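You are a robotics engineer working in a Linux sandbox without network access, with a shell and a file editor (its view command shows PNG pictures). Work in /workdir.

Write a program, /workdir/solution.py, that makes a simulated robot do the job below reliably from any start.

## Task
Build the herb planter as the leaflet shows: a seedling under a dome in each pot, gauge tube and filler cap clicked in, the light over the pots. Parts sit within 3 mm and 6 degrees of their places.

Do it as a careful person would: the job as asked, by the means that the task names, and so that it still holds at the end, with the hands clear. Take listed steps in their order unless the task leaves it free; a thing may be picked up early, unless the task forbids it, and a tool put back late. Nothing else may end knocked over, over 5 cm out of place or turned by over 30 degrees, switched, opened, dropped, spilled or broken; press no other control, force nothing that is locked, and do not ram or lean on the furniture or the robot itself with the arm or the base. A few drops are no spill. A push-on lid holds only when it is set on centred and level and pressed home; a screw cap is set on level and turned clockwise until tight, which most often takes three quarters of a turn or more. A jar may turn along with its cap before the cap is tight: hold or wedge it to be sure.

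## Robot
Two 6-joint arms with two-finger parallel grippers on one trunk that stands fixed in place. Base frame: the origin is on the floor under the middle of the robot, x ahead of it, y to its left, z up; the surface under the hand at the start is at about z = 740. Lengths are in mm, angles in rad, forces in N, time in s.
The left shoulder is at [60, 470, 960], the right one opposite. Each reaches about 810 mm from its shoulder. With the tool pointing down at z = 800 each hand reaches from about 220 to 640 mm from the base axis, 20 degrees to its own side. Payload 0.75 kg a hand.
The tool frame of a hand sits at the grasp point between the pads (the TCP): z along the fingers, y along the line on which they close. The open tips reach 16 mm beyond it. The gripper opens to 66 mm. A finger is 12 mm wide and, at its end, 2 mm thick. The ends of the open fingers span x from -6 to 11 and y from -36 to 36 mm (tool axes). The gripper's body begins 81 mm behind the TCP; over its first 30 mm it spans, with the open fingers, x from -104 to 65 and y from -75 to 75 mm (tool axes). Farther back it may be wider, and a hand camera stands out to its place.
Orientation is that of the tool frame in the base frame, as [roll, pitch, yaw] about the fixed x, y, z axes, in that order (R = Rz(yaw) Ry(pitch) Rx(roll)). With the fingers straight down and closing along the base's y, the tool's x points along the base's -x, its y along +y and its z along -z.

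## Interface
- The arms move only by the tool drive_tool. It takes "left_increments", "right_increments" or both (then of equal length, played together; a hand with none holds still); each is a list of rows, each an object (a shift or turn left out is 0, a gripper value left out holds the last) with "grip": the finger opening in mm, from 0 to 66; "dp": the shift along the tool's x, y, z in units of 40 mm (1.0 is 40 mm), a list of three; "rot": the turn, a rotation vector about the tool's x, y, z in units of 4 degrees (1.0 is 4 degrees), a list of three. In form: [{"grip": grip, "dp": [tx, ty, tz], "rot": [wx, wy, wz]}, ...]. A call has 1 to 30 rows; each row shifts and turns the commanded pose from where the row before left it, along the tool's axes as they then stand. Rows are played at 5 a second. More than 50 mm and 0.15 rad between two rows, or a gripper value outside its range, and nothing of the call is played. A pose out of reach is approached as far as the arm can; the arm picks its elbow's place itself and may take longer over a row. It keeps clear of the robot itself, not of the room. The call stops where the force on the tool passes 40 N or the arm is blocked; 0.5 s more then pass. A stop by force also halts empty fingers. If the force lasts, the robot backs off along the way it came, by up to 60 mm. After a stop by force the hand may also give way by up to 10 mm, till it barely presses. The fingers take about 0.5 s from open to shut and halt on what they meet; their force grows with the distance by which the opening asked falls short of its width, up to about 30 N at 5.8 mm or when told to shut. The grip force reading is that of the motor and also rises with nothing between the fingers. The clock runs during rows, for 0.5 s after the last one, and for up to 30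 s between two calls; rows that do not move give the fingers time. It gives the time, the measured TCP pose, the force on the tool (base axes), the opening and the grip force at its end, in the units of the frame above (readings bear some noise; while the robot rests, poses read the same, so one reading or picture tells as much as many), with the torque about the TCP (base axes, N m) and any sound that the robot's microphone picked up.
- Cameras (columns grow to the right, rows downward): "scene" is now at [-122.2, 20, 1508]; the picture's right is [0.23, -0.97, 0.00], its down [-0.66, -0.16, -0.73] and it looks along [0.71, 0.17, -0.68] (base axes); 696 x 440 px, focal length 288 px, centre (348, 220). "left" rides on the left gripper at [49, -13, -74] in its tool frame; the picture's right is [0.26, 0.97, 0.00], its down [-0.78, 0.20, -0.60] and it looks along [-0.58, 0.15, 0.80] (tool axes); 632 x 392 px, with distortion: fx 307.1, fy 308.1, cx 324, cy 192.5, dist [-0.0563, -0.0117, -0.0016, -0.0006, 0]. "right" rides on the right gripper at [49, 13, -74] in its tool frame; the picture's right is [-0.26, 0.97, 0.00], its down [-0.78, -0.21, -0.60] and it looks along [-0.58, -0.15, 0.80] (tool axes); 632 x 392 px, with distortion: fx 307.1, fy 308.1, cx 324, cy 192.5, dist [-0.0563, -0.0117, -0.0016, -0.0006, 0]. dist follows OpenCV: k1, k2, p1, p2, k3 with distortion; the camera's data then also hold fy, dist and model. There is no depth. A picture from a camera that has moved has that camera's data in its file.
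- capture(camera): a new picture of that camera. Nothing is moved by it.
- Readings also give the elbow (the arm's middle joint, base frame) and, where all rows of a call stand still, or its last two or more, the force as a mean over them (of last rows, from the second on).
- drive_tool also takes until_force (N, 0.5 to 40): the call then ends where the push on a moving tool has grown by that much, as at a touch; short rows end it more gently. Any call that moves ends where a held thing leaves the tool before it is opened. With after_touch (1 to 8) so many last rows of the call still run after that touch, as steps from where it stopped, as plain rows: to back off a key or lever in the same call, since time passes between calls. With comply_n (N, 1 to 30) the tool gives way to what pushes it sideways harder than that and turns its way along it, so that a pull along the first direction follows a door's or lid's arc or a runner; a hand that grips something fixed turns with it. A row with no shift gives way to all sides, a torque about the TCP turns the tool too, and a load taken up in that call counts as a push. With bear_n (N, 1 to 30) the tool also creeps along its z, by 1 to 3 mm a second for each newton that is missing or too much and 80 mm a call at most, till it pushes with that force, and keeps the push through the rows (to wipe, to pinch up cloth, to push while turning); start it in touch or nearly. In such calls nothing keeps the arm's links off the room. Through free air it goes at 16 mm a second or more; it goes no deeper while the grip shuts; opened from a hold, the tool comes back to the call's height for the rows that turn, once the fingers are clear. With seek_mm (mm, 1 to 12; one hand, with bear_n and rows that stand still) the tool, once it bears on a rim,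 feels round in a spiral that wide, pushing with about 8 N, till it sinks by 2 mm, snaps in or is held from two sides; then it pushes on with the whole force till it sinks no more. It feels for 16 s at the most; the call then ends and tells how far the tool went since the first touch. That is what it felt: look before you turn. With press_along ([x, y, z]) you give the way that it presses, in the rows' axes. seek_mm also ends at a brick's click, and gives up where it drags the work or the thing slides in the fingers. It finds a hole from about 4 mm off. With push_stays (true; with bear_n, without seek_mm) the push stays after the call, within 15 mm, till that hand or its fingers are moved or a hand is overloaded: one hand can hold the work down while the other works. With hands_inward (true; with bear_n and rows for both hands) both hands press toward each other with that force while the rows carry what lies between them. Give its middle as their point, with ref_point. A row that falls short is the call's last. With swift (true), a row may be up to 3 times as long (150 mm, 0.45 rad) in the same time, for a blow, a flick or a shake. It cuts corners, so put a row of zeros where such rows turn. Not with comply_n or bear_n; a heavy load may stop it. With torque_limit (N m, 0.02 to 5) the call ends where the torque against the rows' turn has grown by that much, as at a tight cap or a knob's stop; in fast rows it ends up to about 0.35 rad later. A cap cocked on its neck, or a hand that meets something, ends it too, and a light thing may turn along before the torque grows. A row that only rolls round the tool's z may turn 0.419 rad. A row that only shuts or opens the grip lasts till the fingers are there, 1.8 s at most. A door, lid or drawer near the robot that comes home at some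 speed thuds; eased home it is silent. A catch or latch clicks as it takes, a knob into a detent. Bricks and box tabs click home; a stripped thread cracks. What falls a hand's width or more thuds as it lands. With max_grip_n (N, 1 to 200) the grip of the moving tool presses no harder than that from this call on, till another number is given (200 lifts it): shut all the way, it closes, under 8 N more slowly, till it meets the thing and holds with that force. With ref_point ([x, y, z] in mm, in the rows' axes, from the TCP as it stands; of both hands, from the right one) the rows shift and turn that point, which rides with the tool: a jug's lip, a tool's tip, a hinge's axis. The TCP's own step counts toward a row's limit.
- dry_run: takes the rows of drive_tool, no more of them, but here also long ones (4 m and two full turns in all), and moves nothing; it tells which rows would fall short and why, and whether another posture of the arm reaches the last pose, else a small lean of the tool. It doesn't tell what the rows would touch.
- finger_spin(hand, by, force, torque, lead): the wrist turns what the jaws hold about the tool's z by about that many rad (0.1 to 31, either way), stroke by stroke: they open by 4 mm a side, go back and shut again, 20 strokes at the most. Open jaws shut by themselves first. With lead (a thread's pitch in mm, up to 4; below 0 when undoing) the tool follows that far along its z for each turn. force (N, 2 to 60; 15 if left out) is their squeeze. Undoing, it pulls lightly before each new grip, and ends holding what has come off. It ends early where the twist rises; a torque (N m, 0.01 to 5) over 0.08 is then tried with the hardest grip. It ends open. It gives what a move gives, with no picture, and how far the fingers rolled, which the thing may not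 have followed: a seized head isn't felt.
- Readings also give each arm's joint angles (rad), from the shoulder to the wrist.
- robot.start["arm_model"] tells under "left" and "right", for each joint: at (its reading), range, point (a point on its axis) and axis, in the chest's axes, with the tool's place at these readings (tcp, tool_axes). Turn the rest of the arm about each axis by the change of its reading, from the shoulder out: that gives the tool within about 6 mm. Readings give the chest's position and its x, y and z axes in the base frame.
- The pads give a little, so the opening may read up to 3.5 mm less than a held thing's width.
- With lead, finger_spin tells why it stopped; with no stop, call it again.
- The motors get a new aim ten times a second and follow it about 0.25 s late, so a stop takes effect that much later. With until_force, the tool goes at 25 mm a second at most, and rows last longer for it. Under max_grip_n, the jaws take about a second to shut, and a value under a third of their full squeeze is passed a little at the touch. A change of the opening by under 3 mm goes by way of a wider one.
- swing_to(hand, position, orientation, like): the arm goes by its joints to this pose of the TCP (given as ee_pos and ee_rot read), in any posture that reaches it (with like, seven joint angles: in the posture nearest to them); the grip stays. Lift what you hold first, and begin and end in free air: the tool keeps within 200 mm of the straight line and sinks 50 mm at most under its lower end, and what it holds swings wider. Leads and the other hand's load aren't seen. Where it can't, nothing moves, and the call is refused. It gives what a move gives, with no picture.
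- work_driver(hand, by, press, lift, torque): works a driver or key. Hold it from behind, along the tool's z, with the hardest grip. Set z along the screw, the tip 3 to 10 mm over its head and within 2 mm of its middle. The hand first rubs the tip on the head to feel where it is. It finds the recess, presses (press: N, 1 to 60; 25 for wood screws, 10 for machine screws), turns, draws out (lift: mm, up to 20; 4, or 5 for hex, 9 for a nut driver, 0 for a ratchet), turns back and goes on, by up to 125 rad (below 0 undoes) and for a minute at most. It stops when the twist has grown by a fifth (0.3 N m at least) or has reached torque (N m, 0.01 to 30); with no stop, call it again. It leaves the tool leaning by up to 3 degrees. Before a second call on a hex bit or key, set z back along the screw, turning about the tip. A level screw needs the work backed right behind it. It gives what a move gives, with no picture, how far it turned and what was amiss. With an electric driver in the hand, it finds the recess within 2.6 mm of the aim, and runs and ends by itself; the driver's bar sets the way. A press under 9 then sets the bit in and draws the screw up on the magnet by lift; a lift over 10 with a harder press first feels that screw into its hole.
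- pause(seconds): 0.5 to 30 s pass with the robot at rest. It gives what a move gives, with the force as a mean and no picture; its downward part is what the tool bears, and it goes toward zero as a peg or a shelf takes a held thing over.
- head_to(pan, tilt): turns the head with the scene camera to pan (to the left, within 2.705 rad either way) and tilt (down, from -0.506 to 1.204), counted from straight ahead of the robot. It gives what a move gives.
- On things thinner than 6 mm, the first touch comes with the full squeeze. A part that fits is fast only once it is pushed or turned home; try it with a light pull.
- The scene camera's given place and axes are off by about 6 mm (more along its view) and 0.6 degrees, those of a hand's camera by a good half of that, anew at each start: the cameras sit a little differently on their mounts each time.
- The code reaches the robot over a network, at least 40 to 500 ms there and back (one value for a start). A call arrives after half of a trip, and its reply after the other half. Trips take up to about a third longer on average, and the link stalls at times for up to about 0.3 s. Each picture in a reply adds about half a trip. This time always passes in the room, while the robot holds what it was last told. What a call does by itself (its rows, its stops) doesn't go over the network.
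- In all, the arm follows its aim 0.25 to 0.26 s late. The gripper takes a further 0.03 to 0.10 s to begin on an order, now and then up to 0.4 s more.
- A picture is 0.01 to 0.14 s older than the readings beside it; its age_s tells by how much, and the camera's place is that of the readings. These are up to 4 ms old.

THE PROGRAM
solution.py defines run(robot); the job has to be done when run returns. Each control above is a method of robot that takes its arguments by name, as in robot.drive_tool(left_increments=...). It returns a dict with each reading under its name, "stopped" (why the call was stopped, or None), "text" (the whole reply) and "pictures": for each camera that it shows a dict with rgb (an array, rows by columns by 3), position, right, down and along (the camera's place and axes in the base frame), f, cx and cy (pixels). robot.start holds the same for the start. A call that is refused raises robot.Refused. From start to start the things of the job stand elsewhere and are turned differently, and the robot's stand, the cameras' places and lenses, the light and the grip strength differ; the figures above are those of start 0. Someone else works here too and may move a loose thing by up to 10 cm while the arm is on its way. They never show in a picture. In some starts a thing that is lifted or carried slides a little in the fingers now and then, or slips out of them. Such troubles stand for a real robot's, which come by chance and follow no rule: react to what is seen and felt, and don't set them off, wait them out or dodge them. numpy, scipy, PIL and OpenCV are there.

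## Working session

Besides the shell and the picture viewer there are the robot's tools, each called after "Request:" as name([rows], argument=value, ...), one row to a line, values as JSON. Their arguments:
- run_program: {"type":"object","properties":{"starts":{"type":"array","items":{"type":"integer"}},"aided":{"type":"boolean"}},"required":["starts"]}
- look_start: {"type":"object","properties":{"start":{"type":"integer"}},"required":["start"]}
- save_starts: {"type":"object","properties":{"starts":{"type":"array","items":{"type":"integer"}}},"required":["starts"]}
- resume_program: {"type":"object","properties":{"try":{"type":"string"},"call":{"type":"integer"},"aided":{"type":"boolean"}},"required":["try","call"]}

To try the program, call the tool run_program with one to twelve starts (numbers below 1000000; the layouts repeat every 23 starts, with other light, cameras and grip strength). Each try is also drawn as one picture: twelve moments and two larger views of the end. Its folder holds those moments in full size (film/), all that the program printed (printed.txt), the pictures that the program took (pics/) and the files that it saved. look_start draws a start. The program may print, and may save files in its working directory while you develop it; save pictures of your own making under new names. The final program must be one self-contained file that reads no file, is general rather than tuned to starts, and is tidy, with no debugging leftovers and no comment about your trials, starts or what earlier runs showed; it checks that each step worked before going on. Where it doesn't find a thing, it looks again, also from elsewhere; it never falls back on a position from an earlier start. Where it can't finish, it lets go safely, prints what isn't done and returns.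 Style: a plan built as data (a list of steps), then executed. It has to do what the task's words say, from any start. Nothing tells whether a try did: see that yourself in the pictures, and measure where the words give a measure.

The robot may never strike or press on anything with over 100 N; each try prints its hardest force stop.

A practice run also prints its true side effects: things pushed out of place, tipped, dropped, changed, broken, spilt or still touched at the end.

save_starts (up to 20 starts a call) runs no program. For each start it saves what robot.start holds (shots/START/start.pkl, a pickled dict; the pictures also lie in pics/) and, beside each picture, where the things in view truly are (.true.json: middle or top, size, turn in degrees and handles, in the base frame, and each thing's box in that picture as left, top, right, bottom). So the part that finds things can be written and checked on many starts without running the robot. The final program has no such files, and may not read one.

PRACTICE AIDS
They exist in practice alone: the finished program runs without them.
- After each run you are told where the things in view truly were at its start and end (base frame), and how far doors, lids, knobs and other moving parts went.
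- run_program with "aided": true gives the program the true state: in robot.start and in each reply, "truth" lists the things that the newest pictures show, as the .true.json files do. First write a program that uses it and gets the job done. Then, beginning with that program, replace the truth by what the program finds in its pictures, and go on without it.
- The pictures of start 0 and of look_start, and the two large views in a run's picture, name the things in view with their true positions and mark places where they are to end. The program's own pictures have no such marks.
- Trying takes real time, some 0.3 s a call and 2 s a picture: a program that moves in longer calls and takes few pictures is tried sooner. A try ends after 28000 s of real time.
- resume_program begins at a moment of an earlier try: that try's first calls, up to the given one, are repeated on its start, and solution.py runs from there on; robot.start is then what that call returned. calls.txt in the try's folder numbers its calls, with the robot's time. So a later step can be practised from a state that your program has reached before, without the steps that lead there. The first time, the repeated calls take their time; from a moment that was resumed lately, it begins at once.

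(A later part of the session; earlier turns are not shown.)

```bash
cd /workdir/dev/src; cat 70_arm.py 75_plan.py 80_planning.py
```

```text
# ---------------------------------------------------------------- an arm

OPEN = 66.0
SPAN = 590.0
RISING = np.array([0, -0.018, 0, 0, 0, 0])


def wrist_of(poses):
    return poses[..., :3, 3] - HAND * poses[..., :3, 2]


def between(start, end, share):
    step = step_of(invert(start) @ end)
    return start @ motion(share * step)


class Arm:
    """One arm. Its poses are true ones; the readings and the command follow from the calibration."""

    def __init__(self, robot, side):
        self.robot, self.side, self.load, self.hold, self.sag = robot, side, None, None, np.zeros(6)
        self.take(robot.start)
        self.command = self.reading
        self.calibration = Calibration(side, invert(self.reading) @ View(robot.start["pictures"][side]).given)

    def take(self, reply):
        attitude = Rotation.from_euler("xyz", reply[f"{self.side}_ee_rot"]).as_matrix()
        self.reading = frame(reply[f"{self.side}_ee_pos"], attitude)
        self.gap = reply[f"{self.side}_finger_gap"]
        self.stopped = reply.get("stopped")

    @property
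    def pose(self):
        return self.calibration.true_pose(self.reading)

    def look(self):
        return View(self.robot.capture(camera=self.side)["pictures"][self.side], self.calibration, self.gap)

    def drive(self, commands, grip=None, rest=1, **options):
        """Plays one row for each commanded pose, and then some that stand still."""
        rows = []
        for command in list(commands) + [commands[-1] if len(commands) else self.command] * rest:
            step, self.command = step_of(invert(self.command) @ command), command
            rows.append({"dp": (step[3:] / 40).tolist(), "rot": (step[:3] / (4 * DEG)).tolist()})
        if grip is not None:
            rows[0]["grip"] = float(np.clip(grip, 0, OPEN))
        reply = self.robot.drive_tool(**{f"{self.side}_increments": rows}, **options)
        self.take(reply)
        if self.stopped or "out of reach" in reply["text"]:
            self.command = self.reading
        elif "bear_n" in options:
            self.command = frame(self.reading[:3, 3], self.command[:3, :3])

    def within_reach(self, pose):
        out = wrist_of(pose) - SHOULDER[self.side]
        return frame(-out * max(0, 1 - SPAN / length(out))) @ pose

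    def way(self, poses):
        """Poses close together along a way through the given ones, which goes by the joints in between."""
        joints = [inverse(self.side, pose) for pose in poses]
        result = []
        for start, end, first, last in zip(poses, poses[1:], joints, joints[1:]):
            count = 2 + int(max(np.abs(last - first).max() / 0.04, length(end[:3, 3] - start[:3, 3]) / 12))
            for share in np.arange(1, count + 1) / count:
                if np.abs(last - first)[[0, 3, 5]].max() < 0.3:
                    result.append(between(start, end, share))
                else:
                    pose = forward(self.side, first + share * (last - first))[0]
                    result.append(self.within_reach(raised(pose, start[2, 3] + share * (end - start)[2, 3] - pose[2, 3])))
        return result

    def command_for(self, pose):
        reading = self.calibration.reading_for(pose)
        joints = inverse(self.side, reading)
        return forward(self.side, joints + self.sag)[0] @ invert(forward(self.side, joints)[0]) @ reading

    def weigh(self):
        """Notes by how much the joints give under the load, after a lift."""
        self.sag = (inverse(self.side, self.command) - inverse(self.side, self.reading) - RISING) * (self.load is not None)

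    def follow(self, poses, grip=None, pace=None, **options):
        """Goes through the true poses, easing in and out; pace is the longest row in mm."""
        pace = pace or (30 if self.load else 42)
        commands = [self.command] + self.way([self.command] + [self.command_for(pose) for pose in poses])
        steps = np.array([step_of(invert(a) @ b) for a, b in zip(commands, commands[1:])])
        marks = np.r_[0, np.cumsum(np.maximum(np.linalg.norm(steps[:, 3:], axis=1), 320 * np.linalg.norm(steps[:, :3], axis=1)))] / pace
        calls = 1 + int(marks[-1] / 25)
        count = 3 + int(marks[-1] / calls + 0.999)
        speeds = np.minimum(np.minimum(np.arange(1, count + 1), np.arange(count, 0, -1)), 3.0)
        for call in range(calls):
            places = np.interp((call + np.cumsum(speeds) / speeds.sum()) * marks[-1] / calls, marks, np.arange(len(marks)))
            indices = np.minimum(places.astype(int), len(steps) - 1)
            self.drive([commands[i] @ motion((place - i) * steps[i]) for i, place in zip(indices, places)], grip, **options)
            if self.stopped:
                break

    def nudge(self, pose, gain=1.0, pace=5.0, **options):
        """Moves the command by as much as the tool is short of a true pose close by."""
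        start, error = self.command, step_of(invert(self.reading) @ self.calibration.reading_for(pose))
        count = int(np.clip(max(length(error[3:]), 200 * length(error[:3])) / pace + 2, 2, 28))
        self.drive([start @ motion(gain * error * (k + 1) / count) for k in range(count)], **options)

    def miss(self, pose):
        return self.pose[:3, 3] - pose[:3, 3]

    def grip(self, gap, **options):
        self.drive([], gap, rest=3, **options)

    def press(self, force, way=-UP, seconds=1.0, **options):
        """Creeps along a way in the base frame till the tool pushes with the force."""
        along = (way @ self.pose[:3, :3]).tolist()
        self.drive([], rest=round(5 * seconds), bear_n=force, press_along=along, **options)
# ---------------------------------------------------------------- the plan

# A step sets one part on the part of an earlier step. seat is its pose in that part's frame. It is clear of
# everything when raised by clear, meets its rim at entry above the seat, and is pressed home with push newtons.
Step = namedtuple("Step", "name shape on seat clear entry push")

PLAN = [
    Step("deck", DECK, "trough", upright(0, 0, 50.5), 12, 9.5, 8),
    Step("float", FLOAT, "deck", upright(*GAUGE, -46.2), 68, 66.3, 0),
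    Step("filler cap", CAP, "deck", upright(*FILLER, 12.1), 10, 8, 20),
    Step("gauge tube", TUBE, "deck", upright(*GAUGE, 12.5), 32, 7.6, 20),
    *(Step(f"pot {n}", POT, "deck", upright(*at, -28.7), 44, 0, 0) for n, at in enumerate(HOLES, 1)),
    *(Step(f"seedling {n}", SEEDLING, f"pot {n}", upright(0, 0, 2), 53, 0, 0) for n in range(1, 5)),
    *(Step(f"dome {n}", DOME, f"pot {n}", upright(0, 0, 46), 30, 7, 4) for n in range(1, 5)),
    Step("post", POST, "deck", upright(*SOCKET, PLATE), 26, 24.5, 15),
    Step("lamp", LAMP, "post", upright(0, 0, 107), 25, 23, 15),
]
# ---------------------------------------------------------------- choosing grasps and ways

TIP, PAD = 15.0, 2.0


def hand_points(gap):
    """Points over a hand in the tool's axes, and how much room each of them needs."""
    sections = np.array([(-76, -21, 21, 6, 30), (-52, -26, 29, 6, 30), (-36, -18, 20, 4, 25), (-20, -12, 16, 2, 17),
                         (0, -6, 12, 0, 8), (TIP, -5, 10, 0, 2)])
    parts = []
    for z in (TIP, 10, 4, -3, -11, -20, -28, -36, -44, -52, -64, -76):
        x0, x1, y0, y1 = (np.interp(z, sections[:, 0], column) for column in sections[:, 1:].T)
        parts += [lattice(np.linspace(x0, x1, 4), sign * (gap / 2 + np.array([y0, y1])), [z]) for sign in (1, -1)]
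    boxes = (((-22, 22, 4), (-78, 78, 11), (-103, -77, 2)), ((38, 70, 3), (-30, 30, 4), (-102, -72, 2)),
             ((-112, -40, 5), (-24, 24, 4), (-141, -94, 3)), ((-35, 35, 3), (-35, 35, 3), (-235, -125, 4)))
    points = np.vstack(parts + [lattice(*(np.linspace(*axis) for axis in box)) for box in boxes])
    return points, np.interp(points[:, 2], (-70, -10, TIP), (6, 2, 0))


def room_for(points, things, floor=TABLE):
    """How far each point is from the table and from the nearest of the things."""
    room, flat = points[..., 2].ravel() - floor, points.reshape(-1, 3)
    low, high = flat.min(0), flat.max(0)
    for thing in things:
        if length(thing.middle - np.clip(thing.middle, low, high)) < thing.shape.radius + 30:
            local = carry(invert(thing.pose), flat)
            near = np.flatnonzero(((local > thing.shape.low - 30) & (local < thing.shape.high + 30)).all(1))
            room[near] = np.minimum(room[near], thing.shape.distance(local[near]))
    return room.reshape(points.shape[:-1])


def placed(poses, points):
    return points @ poses[:, :3, :3].transpose(0, 2, 1) + poses[:, None, :3, 3]


def excess(values, limit, unit):
    return (np.maximum(values - limit, 0) / unit) ** 2


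def strain(arm, poses):
    """How awkward each tool pose is for the arm; infinite beyond its limits."""
    span = np.linalg.norm(wrist_of(poses) - SHOULDER[arm.side], axis=-1)
    joints = inverse(arm.side, poses) - arm.calibration.values[:6]
    roll, bend = np.abs(joints[..., [3, 5]]).max(-1), joints[..., 4]
    cost = excess(span, 545, 35) + excess(-bend, -0.6, 0.25) + excess(roll, 0.5, 2.5) + excess(-span, -260, 40)
    return np.where((span < SPAN) & (span > 170) & (bend > 0.25) & (bend < 2.05) & (roll < 2.95), cost, np.inf)


def crowding(poses, gap, things, rises=(0,)):
    """How tight it is for the hand at each pose and straight above it; infinite where it would touch."""
    points, needs = hand_points(gap)
    points = placed(poses, points)
    room = np.min([(room_for(points + rise * UP, things) - needs).min(1) for rise in rises], 0)
    return np.where(room > 0, excess(-room, -6, 4), np.inf)


class Grip(namedtuple("Grip", "at width headings force")):
    """Where the pads take a part, how thick it is there, and which ways the hand may head in its frame."""

    def grasp(self, heading, tilt, bite=7.0):
        return tool_pose(self.at, heading * DEG, tilt * DEG) @ frame((-PAD, 0, bite - TIP))


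GRIPS = {
    TROUGH: [Grip((0, side * 62.5, 44), 3, (0, 180), 200) for side in (1, -1)],
    DECK: [Grip((*SOCKET, 27), 25.4, (0, 180), 200)],
    POT: [Grip((0, 0, 49), 49.4, (0,), 200)],
    SEEDLING: [Grip((0, 0, 53), 32.4, (0,), 200)],
    DOME: [Grip((0, 0, 24), 42.8, (0,), 200)],
    TUBE: [Grip((0, 0, 45), 17, (0,), 200)],
    CAP: [Grip((0, 0, 14), 34.4, (0,), 200)],
    FLOAT: [Grip((0, 0, 80), 5.5, (0,), 200)],
    POST: [Grip((0, 0, 90), 16, (0,), 200)],
    LAMP: [Grip((0, 0, 14), 25.6, (-90, 90), 200)],
}
TILTS = (-20, -10, 0, 8, 16, 24, 32, 40, 48)
Route = namedtuple("Route", "cost arm grip grasp start end")


def turns_of(shape, free=False):
    """The turns about its own axis that leave a part as it is; with free, any turns."""
    step = 15 * DEG if free or shape.round else shape.period
    return np.array([turned(z=angle) for angle in np.arange(0, 2 * math.pi - 1e-6, step)])


def best_turns(arm, poses, grasps, gap, things, rise):
    """For each grasp, which of a part's like poses suits the arm best, and at what cost."""
    tools = poses[None] @ grasps[:, None]
    costs = np.maximum(strain(arm, tools), strain(arm, raised(tools, rise)))
    costs[np.abs(tools[..., 2, 1]) > 0.2] = np.inf
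    possible = np.isfinite(costs)
    if possible.any():
        costs[possible] += crowding(tools[possible], gap, things, (0, 14, 32))
    return costs.min(1), poses[costs.argmin(1)]


def find_route(arms, world, thing, ends, rise=40.0):
    """The arm and grasp that best take a thing from where it is to one of the end poses."""
    others = [other for other in world.things if other is not thing]
    starts, routes = thing.pose @ turns_of(thing.shape), []
    for arm, grip in itertools.product(arms, GRIPS[thing.shape]):
        choices = list(itertools.product(grip.headings, TILTS))
        grasps = np.array([grip.grasp(*choice) for choice in choices])
        picking, picks = best_turns(arm, starts, grasps, min(grip.width + 16, OPEN), others, 40.0)
        if np.isfinite(picking).any():
            placing, places = best_turns(arm, ends, grasps, grip.width + 6, others, rise)
            costs = picking + placing + [(tilt / (22 if tilt > 0 else 10)) ** 2 for _, tilt in choices]
            routes += [Route(cost, arm, grip, *rest) for cost, *rest in zip(costs, grasps, picks, places) if cost < np.inf]
    return min(routes, key=lambda route: route.cost, default=None)


def find_outlook(arm, world, points, like, distances=(150, 190, 240), skip=()):
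    """A tool pose, turned much like a given one, from which the hand's camera has a clear view of the points."""
    middle, heading = points.mean(0), math.atan2(-like[0, 1], like[1, 1])
    mount = arm.calibration.mount
    choices = lattice(np.arange(-180, 180, 20), (-10, 5, 20, 35), distances)
    poses = np.array([tool_pose(middle, heading + swing * DEG, tilt * DEG) @ frame(-carry(mount, np.array([0, -0.27, 0.96]) * distance))
                      for swing, tilt, distance in choices])
    costs = strain(arm, poses) + (choices[:, 0] / 60) ** 2 + (choices[:, 1] / 25) ** 2 + (choices[:, 2] - distances[0]) / 50
    things, rated = [thing for thing in world.things if thing is not arm.load], []
    for index in np.argsort(costs):
        if costs[index] >= min(rated, default=(np.inf,))[0]:
            break
        cost = costs[index] + crowding(raised(poses[index, None], -15), OPEN, things)[0]
        if cost < np.inf:
            eye = (poses[index] @ mount)[:3, 3]
            hidden = [thing.hides(points, eye) for thing in things if thing not in skip and length(thing.middle - middle) < thing.shape.radius + 150]
            rated.append((cost + 12 * np.any(hidden + [np.zeros(len(points))], 0).mean(), index))
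    return poses[min(rated)[1]] if rated else None


def find_way(arm, world, goal, gap):
    """Poses that lead the hand and its load up, over the things, and down to the goal."""
    start, points = arm.pose, hand_points(gap)[0][::2]
    if arm.load:
        points = np.vstack([points, carry(arm.hold, arm.load.shape.skin)])
    things = [thing for thing in world.things if thing is not arm.load]
    near = length(goal[:3, 3] - start[:3, 3]) < 130
    for height in np.arange(min(start[2, 3], goal[2, 3]), 1150, 15):
        ends = [arm.within_reach(raised(pose, max(0, height - pose[2, 3]))) for pose in (start, goal)]
        room = room_for(placed(np.array(ends[:1] + arm.way(ends)), points), things).min(1)
        if room.min() > (14 if near else 32):
            break
    return ends + [goal]


RELAY = 2.0
FOOTPRINT = Shape("footprint", [TROUGH.prisms[0]], ())


def reach_cost(side, points):
    """The cost of the lean that an arm needs to work at each point."""
    distance = np.linalg.norm(points[..., :2] - SHOULDER[side][:2], axis=-1)
    return np.where(distance < 715, excess(distance, 530, 100) + excess(-distance, -260, 40), np.inf)


def glide(start, end, share):
    """A pose between two on the table, shifted and turned evenly."""
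    return upright(*(start + share * (end - start))[:3, 3], yaw_of(start) + share * wrapped(yaw_of(end) - yaw_of(start)))


def find_sites(world):
    """Poses for the trough, best first, each with the small parts that stand in its way."""
    trough = world.first(TROUGH)
    poses = np.array([trough.pose] + [upright(x, y, TABLE, yaw * DEG) for x, y, yaw in
                                      lattice(np.arange(290, 600, 12), np.arange(-200, 200, 12), np.arange(0, 360, 15))])
    turning = np.abs(wrapped(np.arctan2(poses[:, 1, 0], poses[:, 0, 0]) - yaw_of(trough.pose)))
    costs, seats = RELAY * (np.arange(len(poses)) > 0) + turning**2, {"trough": np.eye(4)}
    for step in PLAN:
        seats[step.name] = seats[step.on] @ step.seat
        point = carry(seats[step.name], GRIPS[step.shape][0].at)
        parts = np.array([thing.middle for thing in world.all(step.shape)] or [trough.middle])
        costs += np.min([reach_cost(side, placed(poses, point[None])[:, 0])
                         + RELAY * (np.linalg.norm((parts - shoulder)[:, :2], axis=1) > 730).mean()
                         for side, shoulder in SHOULDER.items()], 0)
    small = world.all(POT, SEEDLING, DOME, TUBE, CAP, FLOAT)
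    fixed = [thing for thing in world.things if thing is not trough and thing not in small]
    outline, sites = TROUGH.prisms[0].ring(8, 8)[0][::2], []
    least = min(15, room_for(carry(trough.pose, outline), fixed, -np.inf).min() - 1)
    for index in np.argsort(costs):
        if len(sites) > 7 and costs[index] > sorted(site[0] for site in sites)[7] or costs[index] == np.inf:
            break
        way = np.array([glide(trough.pose, poses[index], share) for share in np.linspace(1, 0, 9)])
        points = placed(way, outline)
        if index == 0:
            sites.append((costs[0], poses[0], []))
        elif world.inland(points[0]).min() > 8 and room_for(points[0], fixed, -np.inf).min() > 15 and room_for(points, fixed, -np.inf).min() > least:
            local = placed(np.linalg.inv(way), np.array([thing.middle for thing in small]).reshape(-1, 3))
            room = TROUGH.prisms[0].distance(local * (1, 1, 0) + 10 * UP)[:-1].min(0)
            in_way = [thing for thing, own in zip(small, room) if own < thing.shape.radius * 0.6 + 12]
            sites.append((costs[index] + RELAY * len(in_way), poses[index], in_way))
    return sorted(sites, key=lambda site: site[0])


def find_spots(world, thing, sides, kept=()):
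    """Free spots where a small part can stand within reach of the given arms, best first."""
    spots = world.spots(15, 45)
    others = [other for other in world.things if other is not thing and other.shape is not TRAY] + list(kept)
    solid = [Thing(FOOTPRINT, other.pose) if other.shape is TROUGH else other for other in others]
    room = np.min([other.distance(spots + 15 * UP) for other in solid], 0) - thing.shape.high[0]
    rims = np.min([np.abs(TRAY.prisms[1].distance(carry(invert(tray.pose), spots) + 1000 * UP)) for tray in world.all(TRAY)], 0)
    costs = sum(reach_cost(side, spots) for side in sides) + excess(-room, -50, 12) + np.linalg.norm(spots - thing.middle, axis=1) / 400
    costs[(room < 20) | (rims < thing.shape.high[0] + 8)] = np.inf
    while costs.min() < np.inf:
        spot = spots[costs.argmin()]
        costs[np.linalg.norm(spots - spot, axis=1) < 40] = np.inf
        yield frame(spot)
```

```bash
cd /workdir/dev; cat src/90_build.py harness.py exp.py; cat ../solution.py; cat tr.sh vs.py build.py
```

```text
# ---------------------------------------------------------------- doing the job

# Where each hand looks from at first: x, y toward the other side, z, heading and tilt in degrees.
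SURVEY = {
    "right": [(350, 0, 980, 40, 10), (370, -110, 1000, 110, -15), (460, -70, 980, 70, 15), (320, -80, 1000, 10, -15),
              (260, -210, 1030, 10, -10), (500, -170, 990, 70, 0), (470, -290, 980, -40, -10), (540, -370, 980, 40, -10),
              (440, -530, 1010, 110, -15), (370, -400, 1030, 20, -25)],
    "left": [(310, -180, 1040, 10, -20), (320, -50, 990, 10, -10), (400, -100, 980, 70, 10), (440, -140, 1010, 130, -25),
             (410, -360, 1050, 30, -25), (540, -440, 1020, -50, -20), (450, -450, 990, -30, -15), (400, -380, 980, -85, 5)]}
PARKED = (170, -560, 1020, -30, 0)


def sided(side, x, y, z, heading, tilt):
    return tool_pose((x, SENSE[side] * y, z), SENSE[side] * heading * DEG, tilt * DEG)


class Builder:
    def __init__(self, robot):
        self.robot, self.world, self.placed = robot, World(), {}
        self.arms = [Arm(robot, side) for side in SURVEY]

    def go(self, arm, goal, gap=None):
        for other in self.arms:
            if other is not arm and length(other.miss(sided(other.side, *PARKED))) > 60:
                other.follow(find_way(other, self.world, sided(other.side, *PARKED), other.gap))
        arm.follow(find_way(arm, self.world, goal, max(gap or 0, arm.gap)), gap)

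    def survey(self):
        for arm in self.arms:
            arm.follow([sided(arm.side, *PARKED)], OPEN)
        self.robot.head_to(pan=0, tilt=0.85)
        overview, views = View(self.robot.capture(camera="scene")["pictures"]["scene"]), []
        for arm in self.arms:
            for spot in SURVEY[arm.side]:
                arm.follow([sided(arm.side, *spot)])
                views.append(arm.look())
            arm.follow([sided(arm.side, *PARKED)])
        self.world.survey(overview, views)
        self.placed["trough"] = self.world.first(TROUGH)

    def refit(self, view, thing, shift=8.0):
        """Fits a resting thing to a picture; what is built moves as one."""
        before = thing.pose
        turning = 0.01 if thing.shape.round and tilt_of(before) < 0.2 else shift / thing.shape.radius / DEG
        fit = best_fit(thing, [view], self.world.things, spread_of(shift, 1.0, 0.15, turning))
        fit.step[[0, 1, 5]] = 0
        fit.update()
        if thing.shape in (TROUGH, DECK) and thing in self.placed.values():
            for other in self.placed.values():
                if other is not thing:
                    other.pose = thing.pose @ invert(before) @ other.pose
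        return fit

    def fit_load(self, arm, view):
        """Finds how the load sits between the fingers."""
        arm.load.pose = view.tool @ arm.hold
        fit = best_fit(arm.load, [view], self.world.things, np.array([1.5 * DEG, 4 * DEG, 1.0 * DEG, 2.0, 0.4, 2.0]), view.tool)
        arm.hold = invert(view.tool) @ arm.load.pose
        return fit

    def inspect(self, arm, thing, like, part=None):
        """Looks at a thing, or at some points of it, from close by."""
        points = carry(thing.pose, thing.shape.skin[::5]) if part is None else part
        distances = np.array([150, 190, 240]) + 0.6 * np.ptp(points, axis=0).max()
        self.go(arm, find_outlook(arm, self.world, points, like, distances, [thing]))
        view = arm.look()
        return self.refit(view, thing)

    def pick(self, thing, route):
        arm, grip = route.arm, route.grip
        thing.pose = route.start
        self.inspect(arm, thing, thing.pose @ route.grasp, carry(thing.pose, circle(0, 12) + grip.at))
        tool = thing.pose @ route.grasp
        above = thing.shape.high[2] - grip.at[2] + 22
        self.go(arm, raised(tool, above + 10), min(grip.width + 16, OPEN))
        for height in (above, above - 8):
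            arm.nudge(raised(tool, height))
        self.refit(arm.look(), thing, 3.0)
        tool = thing.pose @ route.grasp
        for height in (above - 13, 4, 0):
            arm.nudge(raised(tool, height))
        if abs(arm.miss(tool)[2]) > 1.2:
            arm.nudge(tool)
        arm.grip(0, max_grip_n=grip.force)
        arm.load, arm.hold = thing, invert(arm.pose) @ thing.pose
        arm.hold[1, 3] = 0 if thing.shape.round else arm.hold[1, 3]

    def lift(self, arm):
        lifted = arm.within_reach(raised(arm.pose, 40))
        arm.nudge(lifted, pace=8)
        arm.nudge(lifted, pace=8)
        arm.weigh()
        arm.view = arm.look()
        self.fit_load(arm, arm.view)

    def release(self, arm, gap):
        arm.load.pose = arm.pose @ arm.hold
        arm.grip(gap)
        arm.load = None
        arm.weigh()
        arm.follow([arm.within_reach(raised(arm.pose, 60))], pace=12)

    def set_down(self, route):
        arm = route.arm
        self.go(arm, raised(route.end, 30) @ invert(arm.hold))
        self.fit_load(arm, arm.look())
        tool = route.end @ invert(arm.hold)
        arm.nudge(raised(tool, 10))
        arm.nudge(raised(tool, 0))
        arm.drive([between(arm.command, raised(arm.reading, -4), k / 6) for k in range(1, 7)])
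        self.release(arm, route.grip.width + 12)

    def slide(self, route):
        arm = route.arm
        start, goal = arm.load.pose, route.end
        arm.follow([raised(glide(start, goal, share) @ invert(arm.hold), 8) for share in np.linspace(0, 1, 9)], pace=8)
        arm.nudge(raised(goal @ invert(arm.hold), 0))
        arm.drive([between(arm.command, arm.reading, k / 6) for k in range(1, 7)])
        self.release(arm, route.grip.width + 16)

    def peek(self, arm, guide, seat, clear):
        """A tool pose with the load near its seat, from which the camera sees much of the guide round the seat."""
        tool, view, rated = raised(seat, clear + 20) @ invert(arm.hold), copy.copy(arm.view), []
        ahead, side = np.cross(tool[:3, 1], UP), tool[:3, 1] * (1, 1, 0)
        size = 100 if arm.load.shape is DECK else 30
        others = [thing for thing in self.world.things if thing is not arm.load]
        spot = carry(invert(guide.pose), raised(seat, clear)[:3, 3])
        for back, across, up in lattice((-25, 0, 30, 60), (-size, 0, size), (0, 25)):
            pose = frame(across * side - back * ahead + up * UP) @ tool
            arm.load.pose = pose @ arm.hold
            points = np.vstack([carry(pose, hand_points(arm.gap)[0]), carry(arm.load.pose, arm.load.shape.skin)])
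            if strain(arm, pose) < np.inf and room_for(points, others).min() > 14:
                view.reading = arm.calibration.reading_for(pose)
                view.update()
                seen = np.exp(-np.linalg.norm(Outline(view, guide, self.world.things).points - spot, axis=1) / (1.5 * size)).sum()
                rated.append((seen * (1 - length([back, across, up]) / (6 * size)), pose))
        return max(rated, key=lambda pair: pair[0], default=(0, tool))[1]

    def hover(self, step, route):
        """Brings the load near its seat, looks, and gives the seat."""
        arm, guide = route.arm, self.placed[step.on]
        seat = invert(guide.pose) @ route.end
        self.go(arm, self.peek(arm, guide, route.end, step.clear))
        view = arm.look()
        self.fit_load(arm, view)
        self.refit(view, guide)
        self.go(arm, raised(guide.pose @ seat, step.clear + 14) @ invert(arm.hold))
        return guide.pose @ seat
import os; os.environ['OMP_NUM_THREADS']=os.environ['OPENBLAS_NUM_THREADS']='1'
import sys,pickle,time,glob; sys.path.insert(0,'/workdir/dev')
import sol; from sol import *
np.set_printoptions(suppress=True,linewidth=200,precision=1)
def draw(view,things,scene,z=1.5):
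    im=view.rgb[...,::-1].copy(); m=view.layer('open'); im[(m==0)&(cv2.dilate(m,np.ones((3,3)))>0)]=(255,0,255)
    im=cv2.resize(im,None,fx=z,fy=z,interpolation=cv2.INTER_CUBIC)
    for t in things:
        o=Outline(view,t,scene)
        if not len(o.points): continue
        o.measure(2); ok=(o.strength>0)&(abs(o.misses())<1.1)
        for u,k in zip((view.project(carry(t.pose,o.points))+.5)*z-.5,ok):
            cv2.circle(im,tuple(np.rint(u*8).astype(int).tolist()),8,(0,255,255) if k else (0,0,255),-1,cv2.LINE_AA,3)
    return im
class Rec:
    def __init__(s,robot,n=0):
        s.r=robot; s.start=robot.start; s.Refused=robot.Refused; s.n=n; s.truth={}; s.last=robot.start; s.file=open('trace.txt','w',buffering=1); s.pic=0
    def log(s,*a): print(*a,file=s.file)
    def __getattr__(s,name):
        def call(**kw):
            d=getattr(s.r,name)(**kw); s.n+=1
            if name=='capture':
                s.pic=s.n; s.truth=d.get('truth'); s.log(s.n,'capture',kw['camera'])
            else:
                s.last=d; side=kw.get('hand') or ('left' if 'left_increments' in kw else 'right'); rows=kw.get(side+'_increments',[])
                extra=[l for l in d['text'].split('\n') if not l.startswith(('left_','right_','clock','chest','head pan')) and 'joints allow' not in l]
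                s.log(s.n,'%.0fs'%d['clock'],side[0],len(rows),{k:(np.round(v,2).tolist()) for k,v in kw.items() if not k.endswith('increments') and k!='hand'} or '',np.array(d[side+'_ee_pos']),'F',np.array(d[side+'_contact_force']),'gap',d[side+'_finger_gap'],d[side+'_grip_force'],' | '.join(extra))
            return d
        return call
REC=None
def log(*a): REC.log('   ',*a)
def save(b,name):
    r=b.robot; b.robot=None
    for a in b.arms: a.robot=None
    pickle.dump((b,r.n),open(f'cp_{name}.pkl'.replace(' ','_'),'wb')); b.robot=r
    for a in b.arms: a.robot=r
    log('CHECKPOINT',name,r.n); print('checkpoint',name,r.n)
def begin(robot,resume=None):
    global REC
    REC=Rec(robot)
    if resume:
        b,REC.n=pickle.load(open(resume,'rb')); b.robot=REC
        for a in b.arms: a.robot=REC
    else: b=Builder(REC)
    return b
FITS={}
def dump(b,view,fit,tag):
    FITS.setdefault(REC.pic,[]).append(fit.thing)
    cv2.imwrite(f'v{REC.pic:04d}.jpg',draw(view,FITS[REC.pic],b.world.things))
    layers=view.layers; view.layers={}; pickle.dump((view,[(t.shape.name,t.pose) for t in b.world.things]),open(f'v{REC.pic:04d}.pkl','wb')); view.layers=layers
    t=fit.thing; tr=[x for x in REC.truth or [] if t.shape.name.split()[-1]==x['name'].split()[-1] or (t.shape is LAMP and x['name']=='grow light')]
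    e=min((t.middle-x['centre'] for x in tr),key=length,default='')
    log(tag,t.shape.name,'step',fit.step[:3]/DEG,fit.step[3:],'doubt',fit.doubt[:3]/DEG,fit.doubt[3:],'rating %.2f seen %.0f'%(fit.rating,fit.seen),'vs truth',e)
def wrap(cls,name,after):
    f=getattr(cls,name)
    def g(*a,**k):
        r=f(*a,**k); after(r,*a,**k); return r
    setattr(cls,name,g)
wrap(Builder,'refit',lambda fit,b,view,*a,**k:dump(b,view,fit,'refit'))
wrap(Builder,'fit_load',lambda fit,b,arm,view,*a,**k:dump(b,view,fit,'load'))
wrap(Arm,'nudge',lambda r,arm,pose,*a,**k:log('miss',arm.miss(pose),turn_of(arm.pose@invert(pose))/DEG))
def show_route(r):
    t=r.start@r.grasp; e=r.end@r.grasp
    log('route %.1f'%r.cost,r.arm.side,'tilt %.0f'%(math.acos(-r.grasp[2,2])/DEG),'q',inverse(r.arm.side,t).round(2).tolist(),inverse(r.arm.side,e).round(2).tolist())
SH={s.name:s for s in STOCK}
def _shape(n): return SH[n]
Shape.__reduce__=lambda s:(_shape,(s.name,))
SH['footprint']=FOOTPRINT
from harness import *
def resync(b,arm):
    p=raised(arm.reading,15); arm.take(b.robot.swing_to(hand=arm.side,position=p[:3,3].tolist(),orientation=Rotation.from_matrix(p[:3,:3]).as_euler('xyz').tolist())); arm.command=p
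    log('swing lag',arm.reading[:3,3]-p[:3,3],(inverse(arm.side,arm.reading)-inverse(arm.side,p))*1e3)
def put(b,step,off=(0,0),seek=True):
    W=b.world; ends=b.placed[step.on].pose@step.seat@turns_of(step.shape)
    rs=[(find_route(b.arms,W,t,ends,step.clear+14),t) for t in W.all(step.shape) if t not in b.placed.values()]
    r,thing=min([x for x in rs if x[0]],key=lambda x:x[0].cost); show_route(r); arm=r.arm
    b.pick(thing,r); b.lift(arm)
    seat=b.hover(step,r); guide=b.placed[step.on]; rel=invert(guide.pose)@seat
    tool=seat@invert(arm.hold)
    arm.nudge(raised(tool,step.clear+9))
    v=arm.look(); b.fit_load(arm,v)
    tool=seat@invert(arm.hold); b.job=(step,r,thing,seat)
    save(b,step.name+' hover'); finish(b)
def finish(b):
    step,r,thing,seat=b.job; arm=r.arm; tool=seat@invert(arm.hold)
    if step.clear>step.entry+5: arm.nudge(raised(tool,step.clear+3)); arm.nudge(raised(tool,step.entry+9))
    if step.entry:
        for k in range(5):
            arm.nudge(raised(tool,step.entry+6-.7*k),gain=.8)
            if length(arm.miss(tool)[:2])<.5: break
        arm.press(3,seconds=2); log('pressed 3',arm.miss(tool))
        v=arm.look(); b.fit_load(arm,v)
        if arm.miss(tool)[2]>step.entry-2.5:
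            arm.press(max(step.push,8),seek_mm=4); log('seek',arm.miss(tool))
        arm.press(max(step.push,3),seconds=4); log('pressed',arm.miss(tool))
        v=arm.look(); b.fit_load(arm,v)
        arm.drive([raised(arm.command,2)]*2)
    else:
        for h in (25,12,5): arm.nudge(raised(tool,h))
    b.release(arm,r.grip.width+10); resync(b,arm); thing.pose=seat; b.placed[step.name]=thing
    b.inspect(arm,thing,tool); log('rel',step_of(invert(seat)@thing.pose)*np.repeat((1/DEG,1),3)); save(b,step.name)
import sys; sys.path.insert(0,'/workdir/dev')
from harness import *
from exp import *
def run(robot):
    b=begin(robot,'/workdir/runs/017_start0/cp_trough.pkl')
    b.refit(b.arms[0].look(),b.world.first(TROUGH))
    for step in PLAN[:4]: put(b,step)
#!/bin/bash
# tr.sh RUN from to
f=$(ls -d /workdir/runs/$1*|head -1)/trace.txt
awk -v a=$2 -v b=$3 '/^[0-9]/{n=$1} n>=a&&n<=b' $f | sed 's/stops so far: [0-9]*, the hardest at [0-9]* N//; s/(the readings are from after the stop)//; s/press_along/pa/' | awk '/^    miss/{printf " %s",$0; next}{printf "\n%s",$0}END{print ""}' | tr -s ' ' | cut -c1-${4:-330}
import sys,cv2,glob
from show import sheet
run=glob.glob(f'/workdir/runs/{sys.argv[1]}*')[0]
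ims=[]
for n in sys.argv[2:]:
    im=cv2.imread(f'{run}/v{int(n):04d}.jpg'); im=cv2.resize(im,None,fx=.78,fy=.78,interpolation=cv2.INTER_AREA) if len(sys.argv)>4 else im; cv2.putText(im,n,(5,20),0,.7,(0,255,0),2); ims.append(im)
sheet(ims,2 if len(ims)>2 else 1,'/tmp/v.png')
import glob,sys
src='\n\n'.join(open(f).read().rstrip('\n')+'\n' for f in sorted(glob.glob('/workdir/dev/src/*.py')))
open('/workdir/dev/sol.py','w').write(src)
```

```bash
cd /workdir; ls start0 start0/pics runs | head -80; cat start0/pics/000_scene.true.json 2>/dev/null | head -c 3000; ls shots | head -30
```

```text
runs:
002_start1
004_start0
005_start0
006_start0
007_start0
008_start0
009_start1
009_start16
009_start19
010_start0
010_start14
011_start23
011_start24
011_start25
011_start26
011_start27
011_start28
011_start29
011_start30
011_start31
011_start32
011_start33
011_start34
012_start35
012_start36
012_start37
012_start38
012_start39
012_start40
012_start41
012_start42
012_start43
012_start44
012_start45
013_start0
014_start0
015_start0
016_start0
017_start0
018_start0

start0:
pics

start0/pics:
000_left.json
000_left.png
000_right.json
000_right.png
000_scene.json
000_scene.png
0
1
10
11
12
13
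14
15
16
17
18
19
2
20
21
22
3
4
5
6
7
8
9
```

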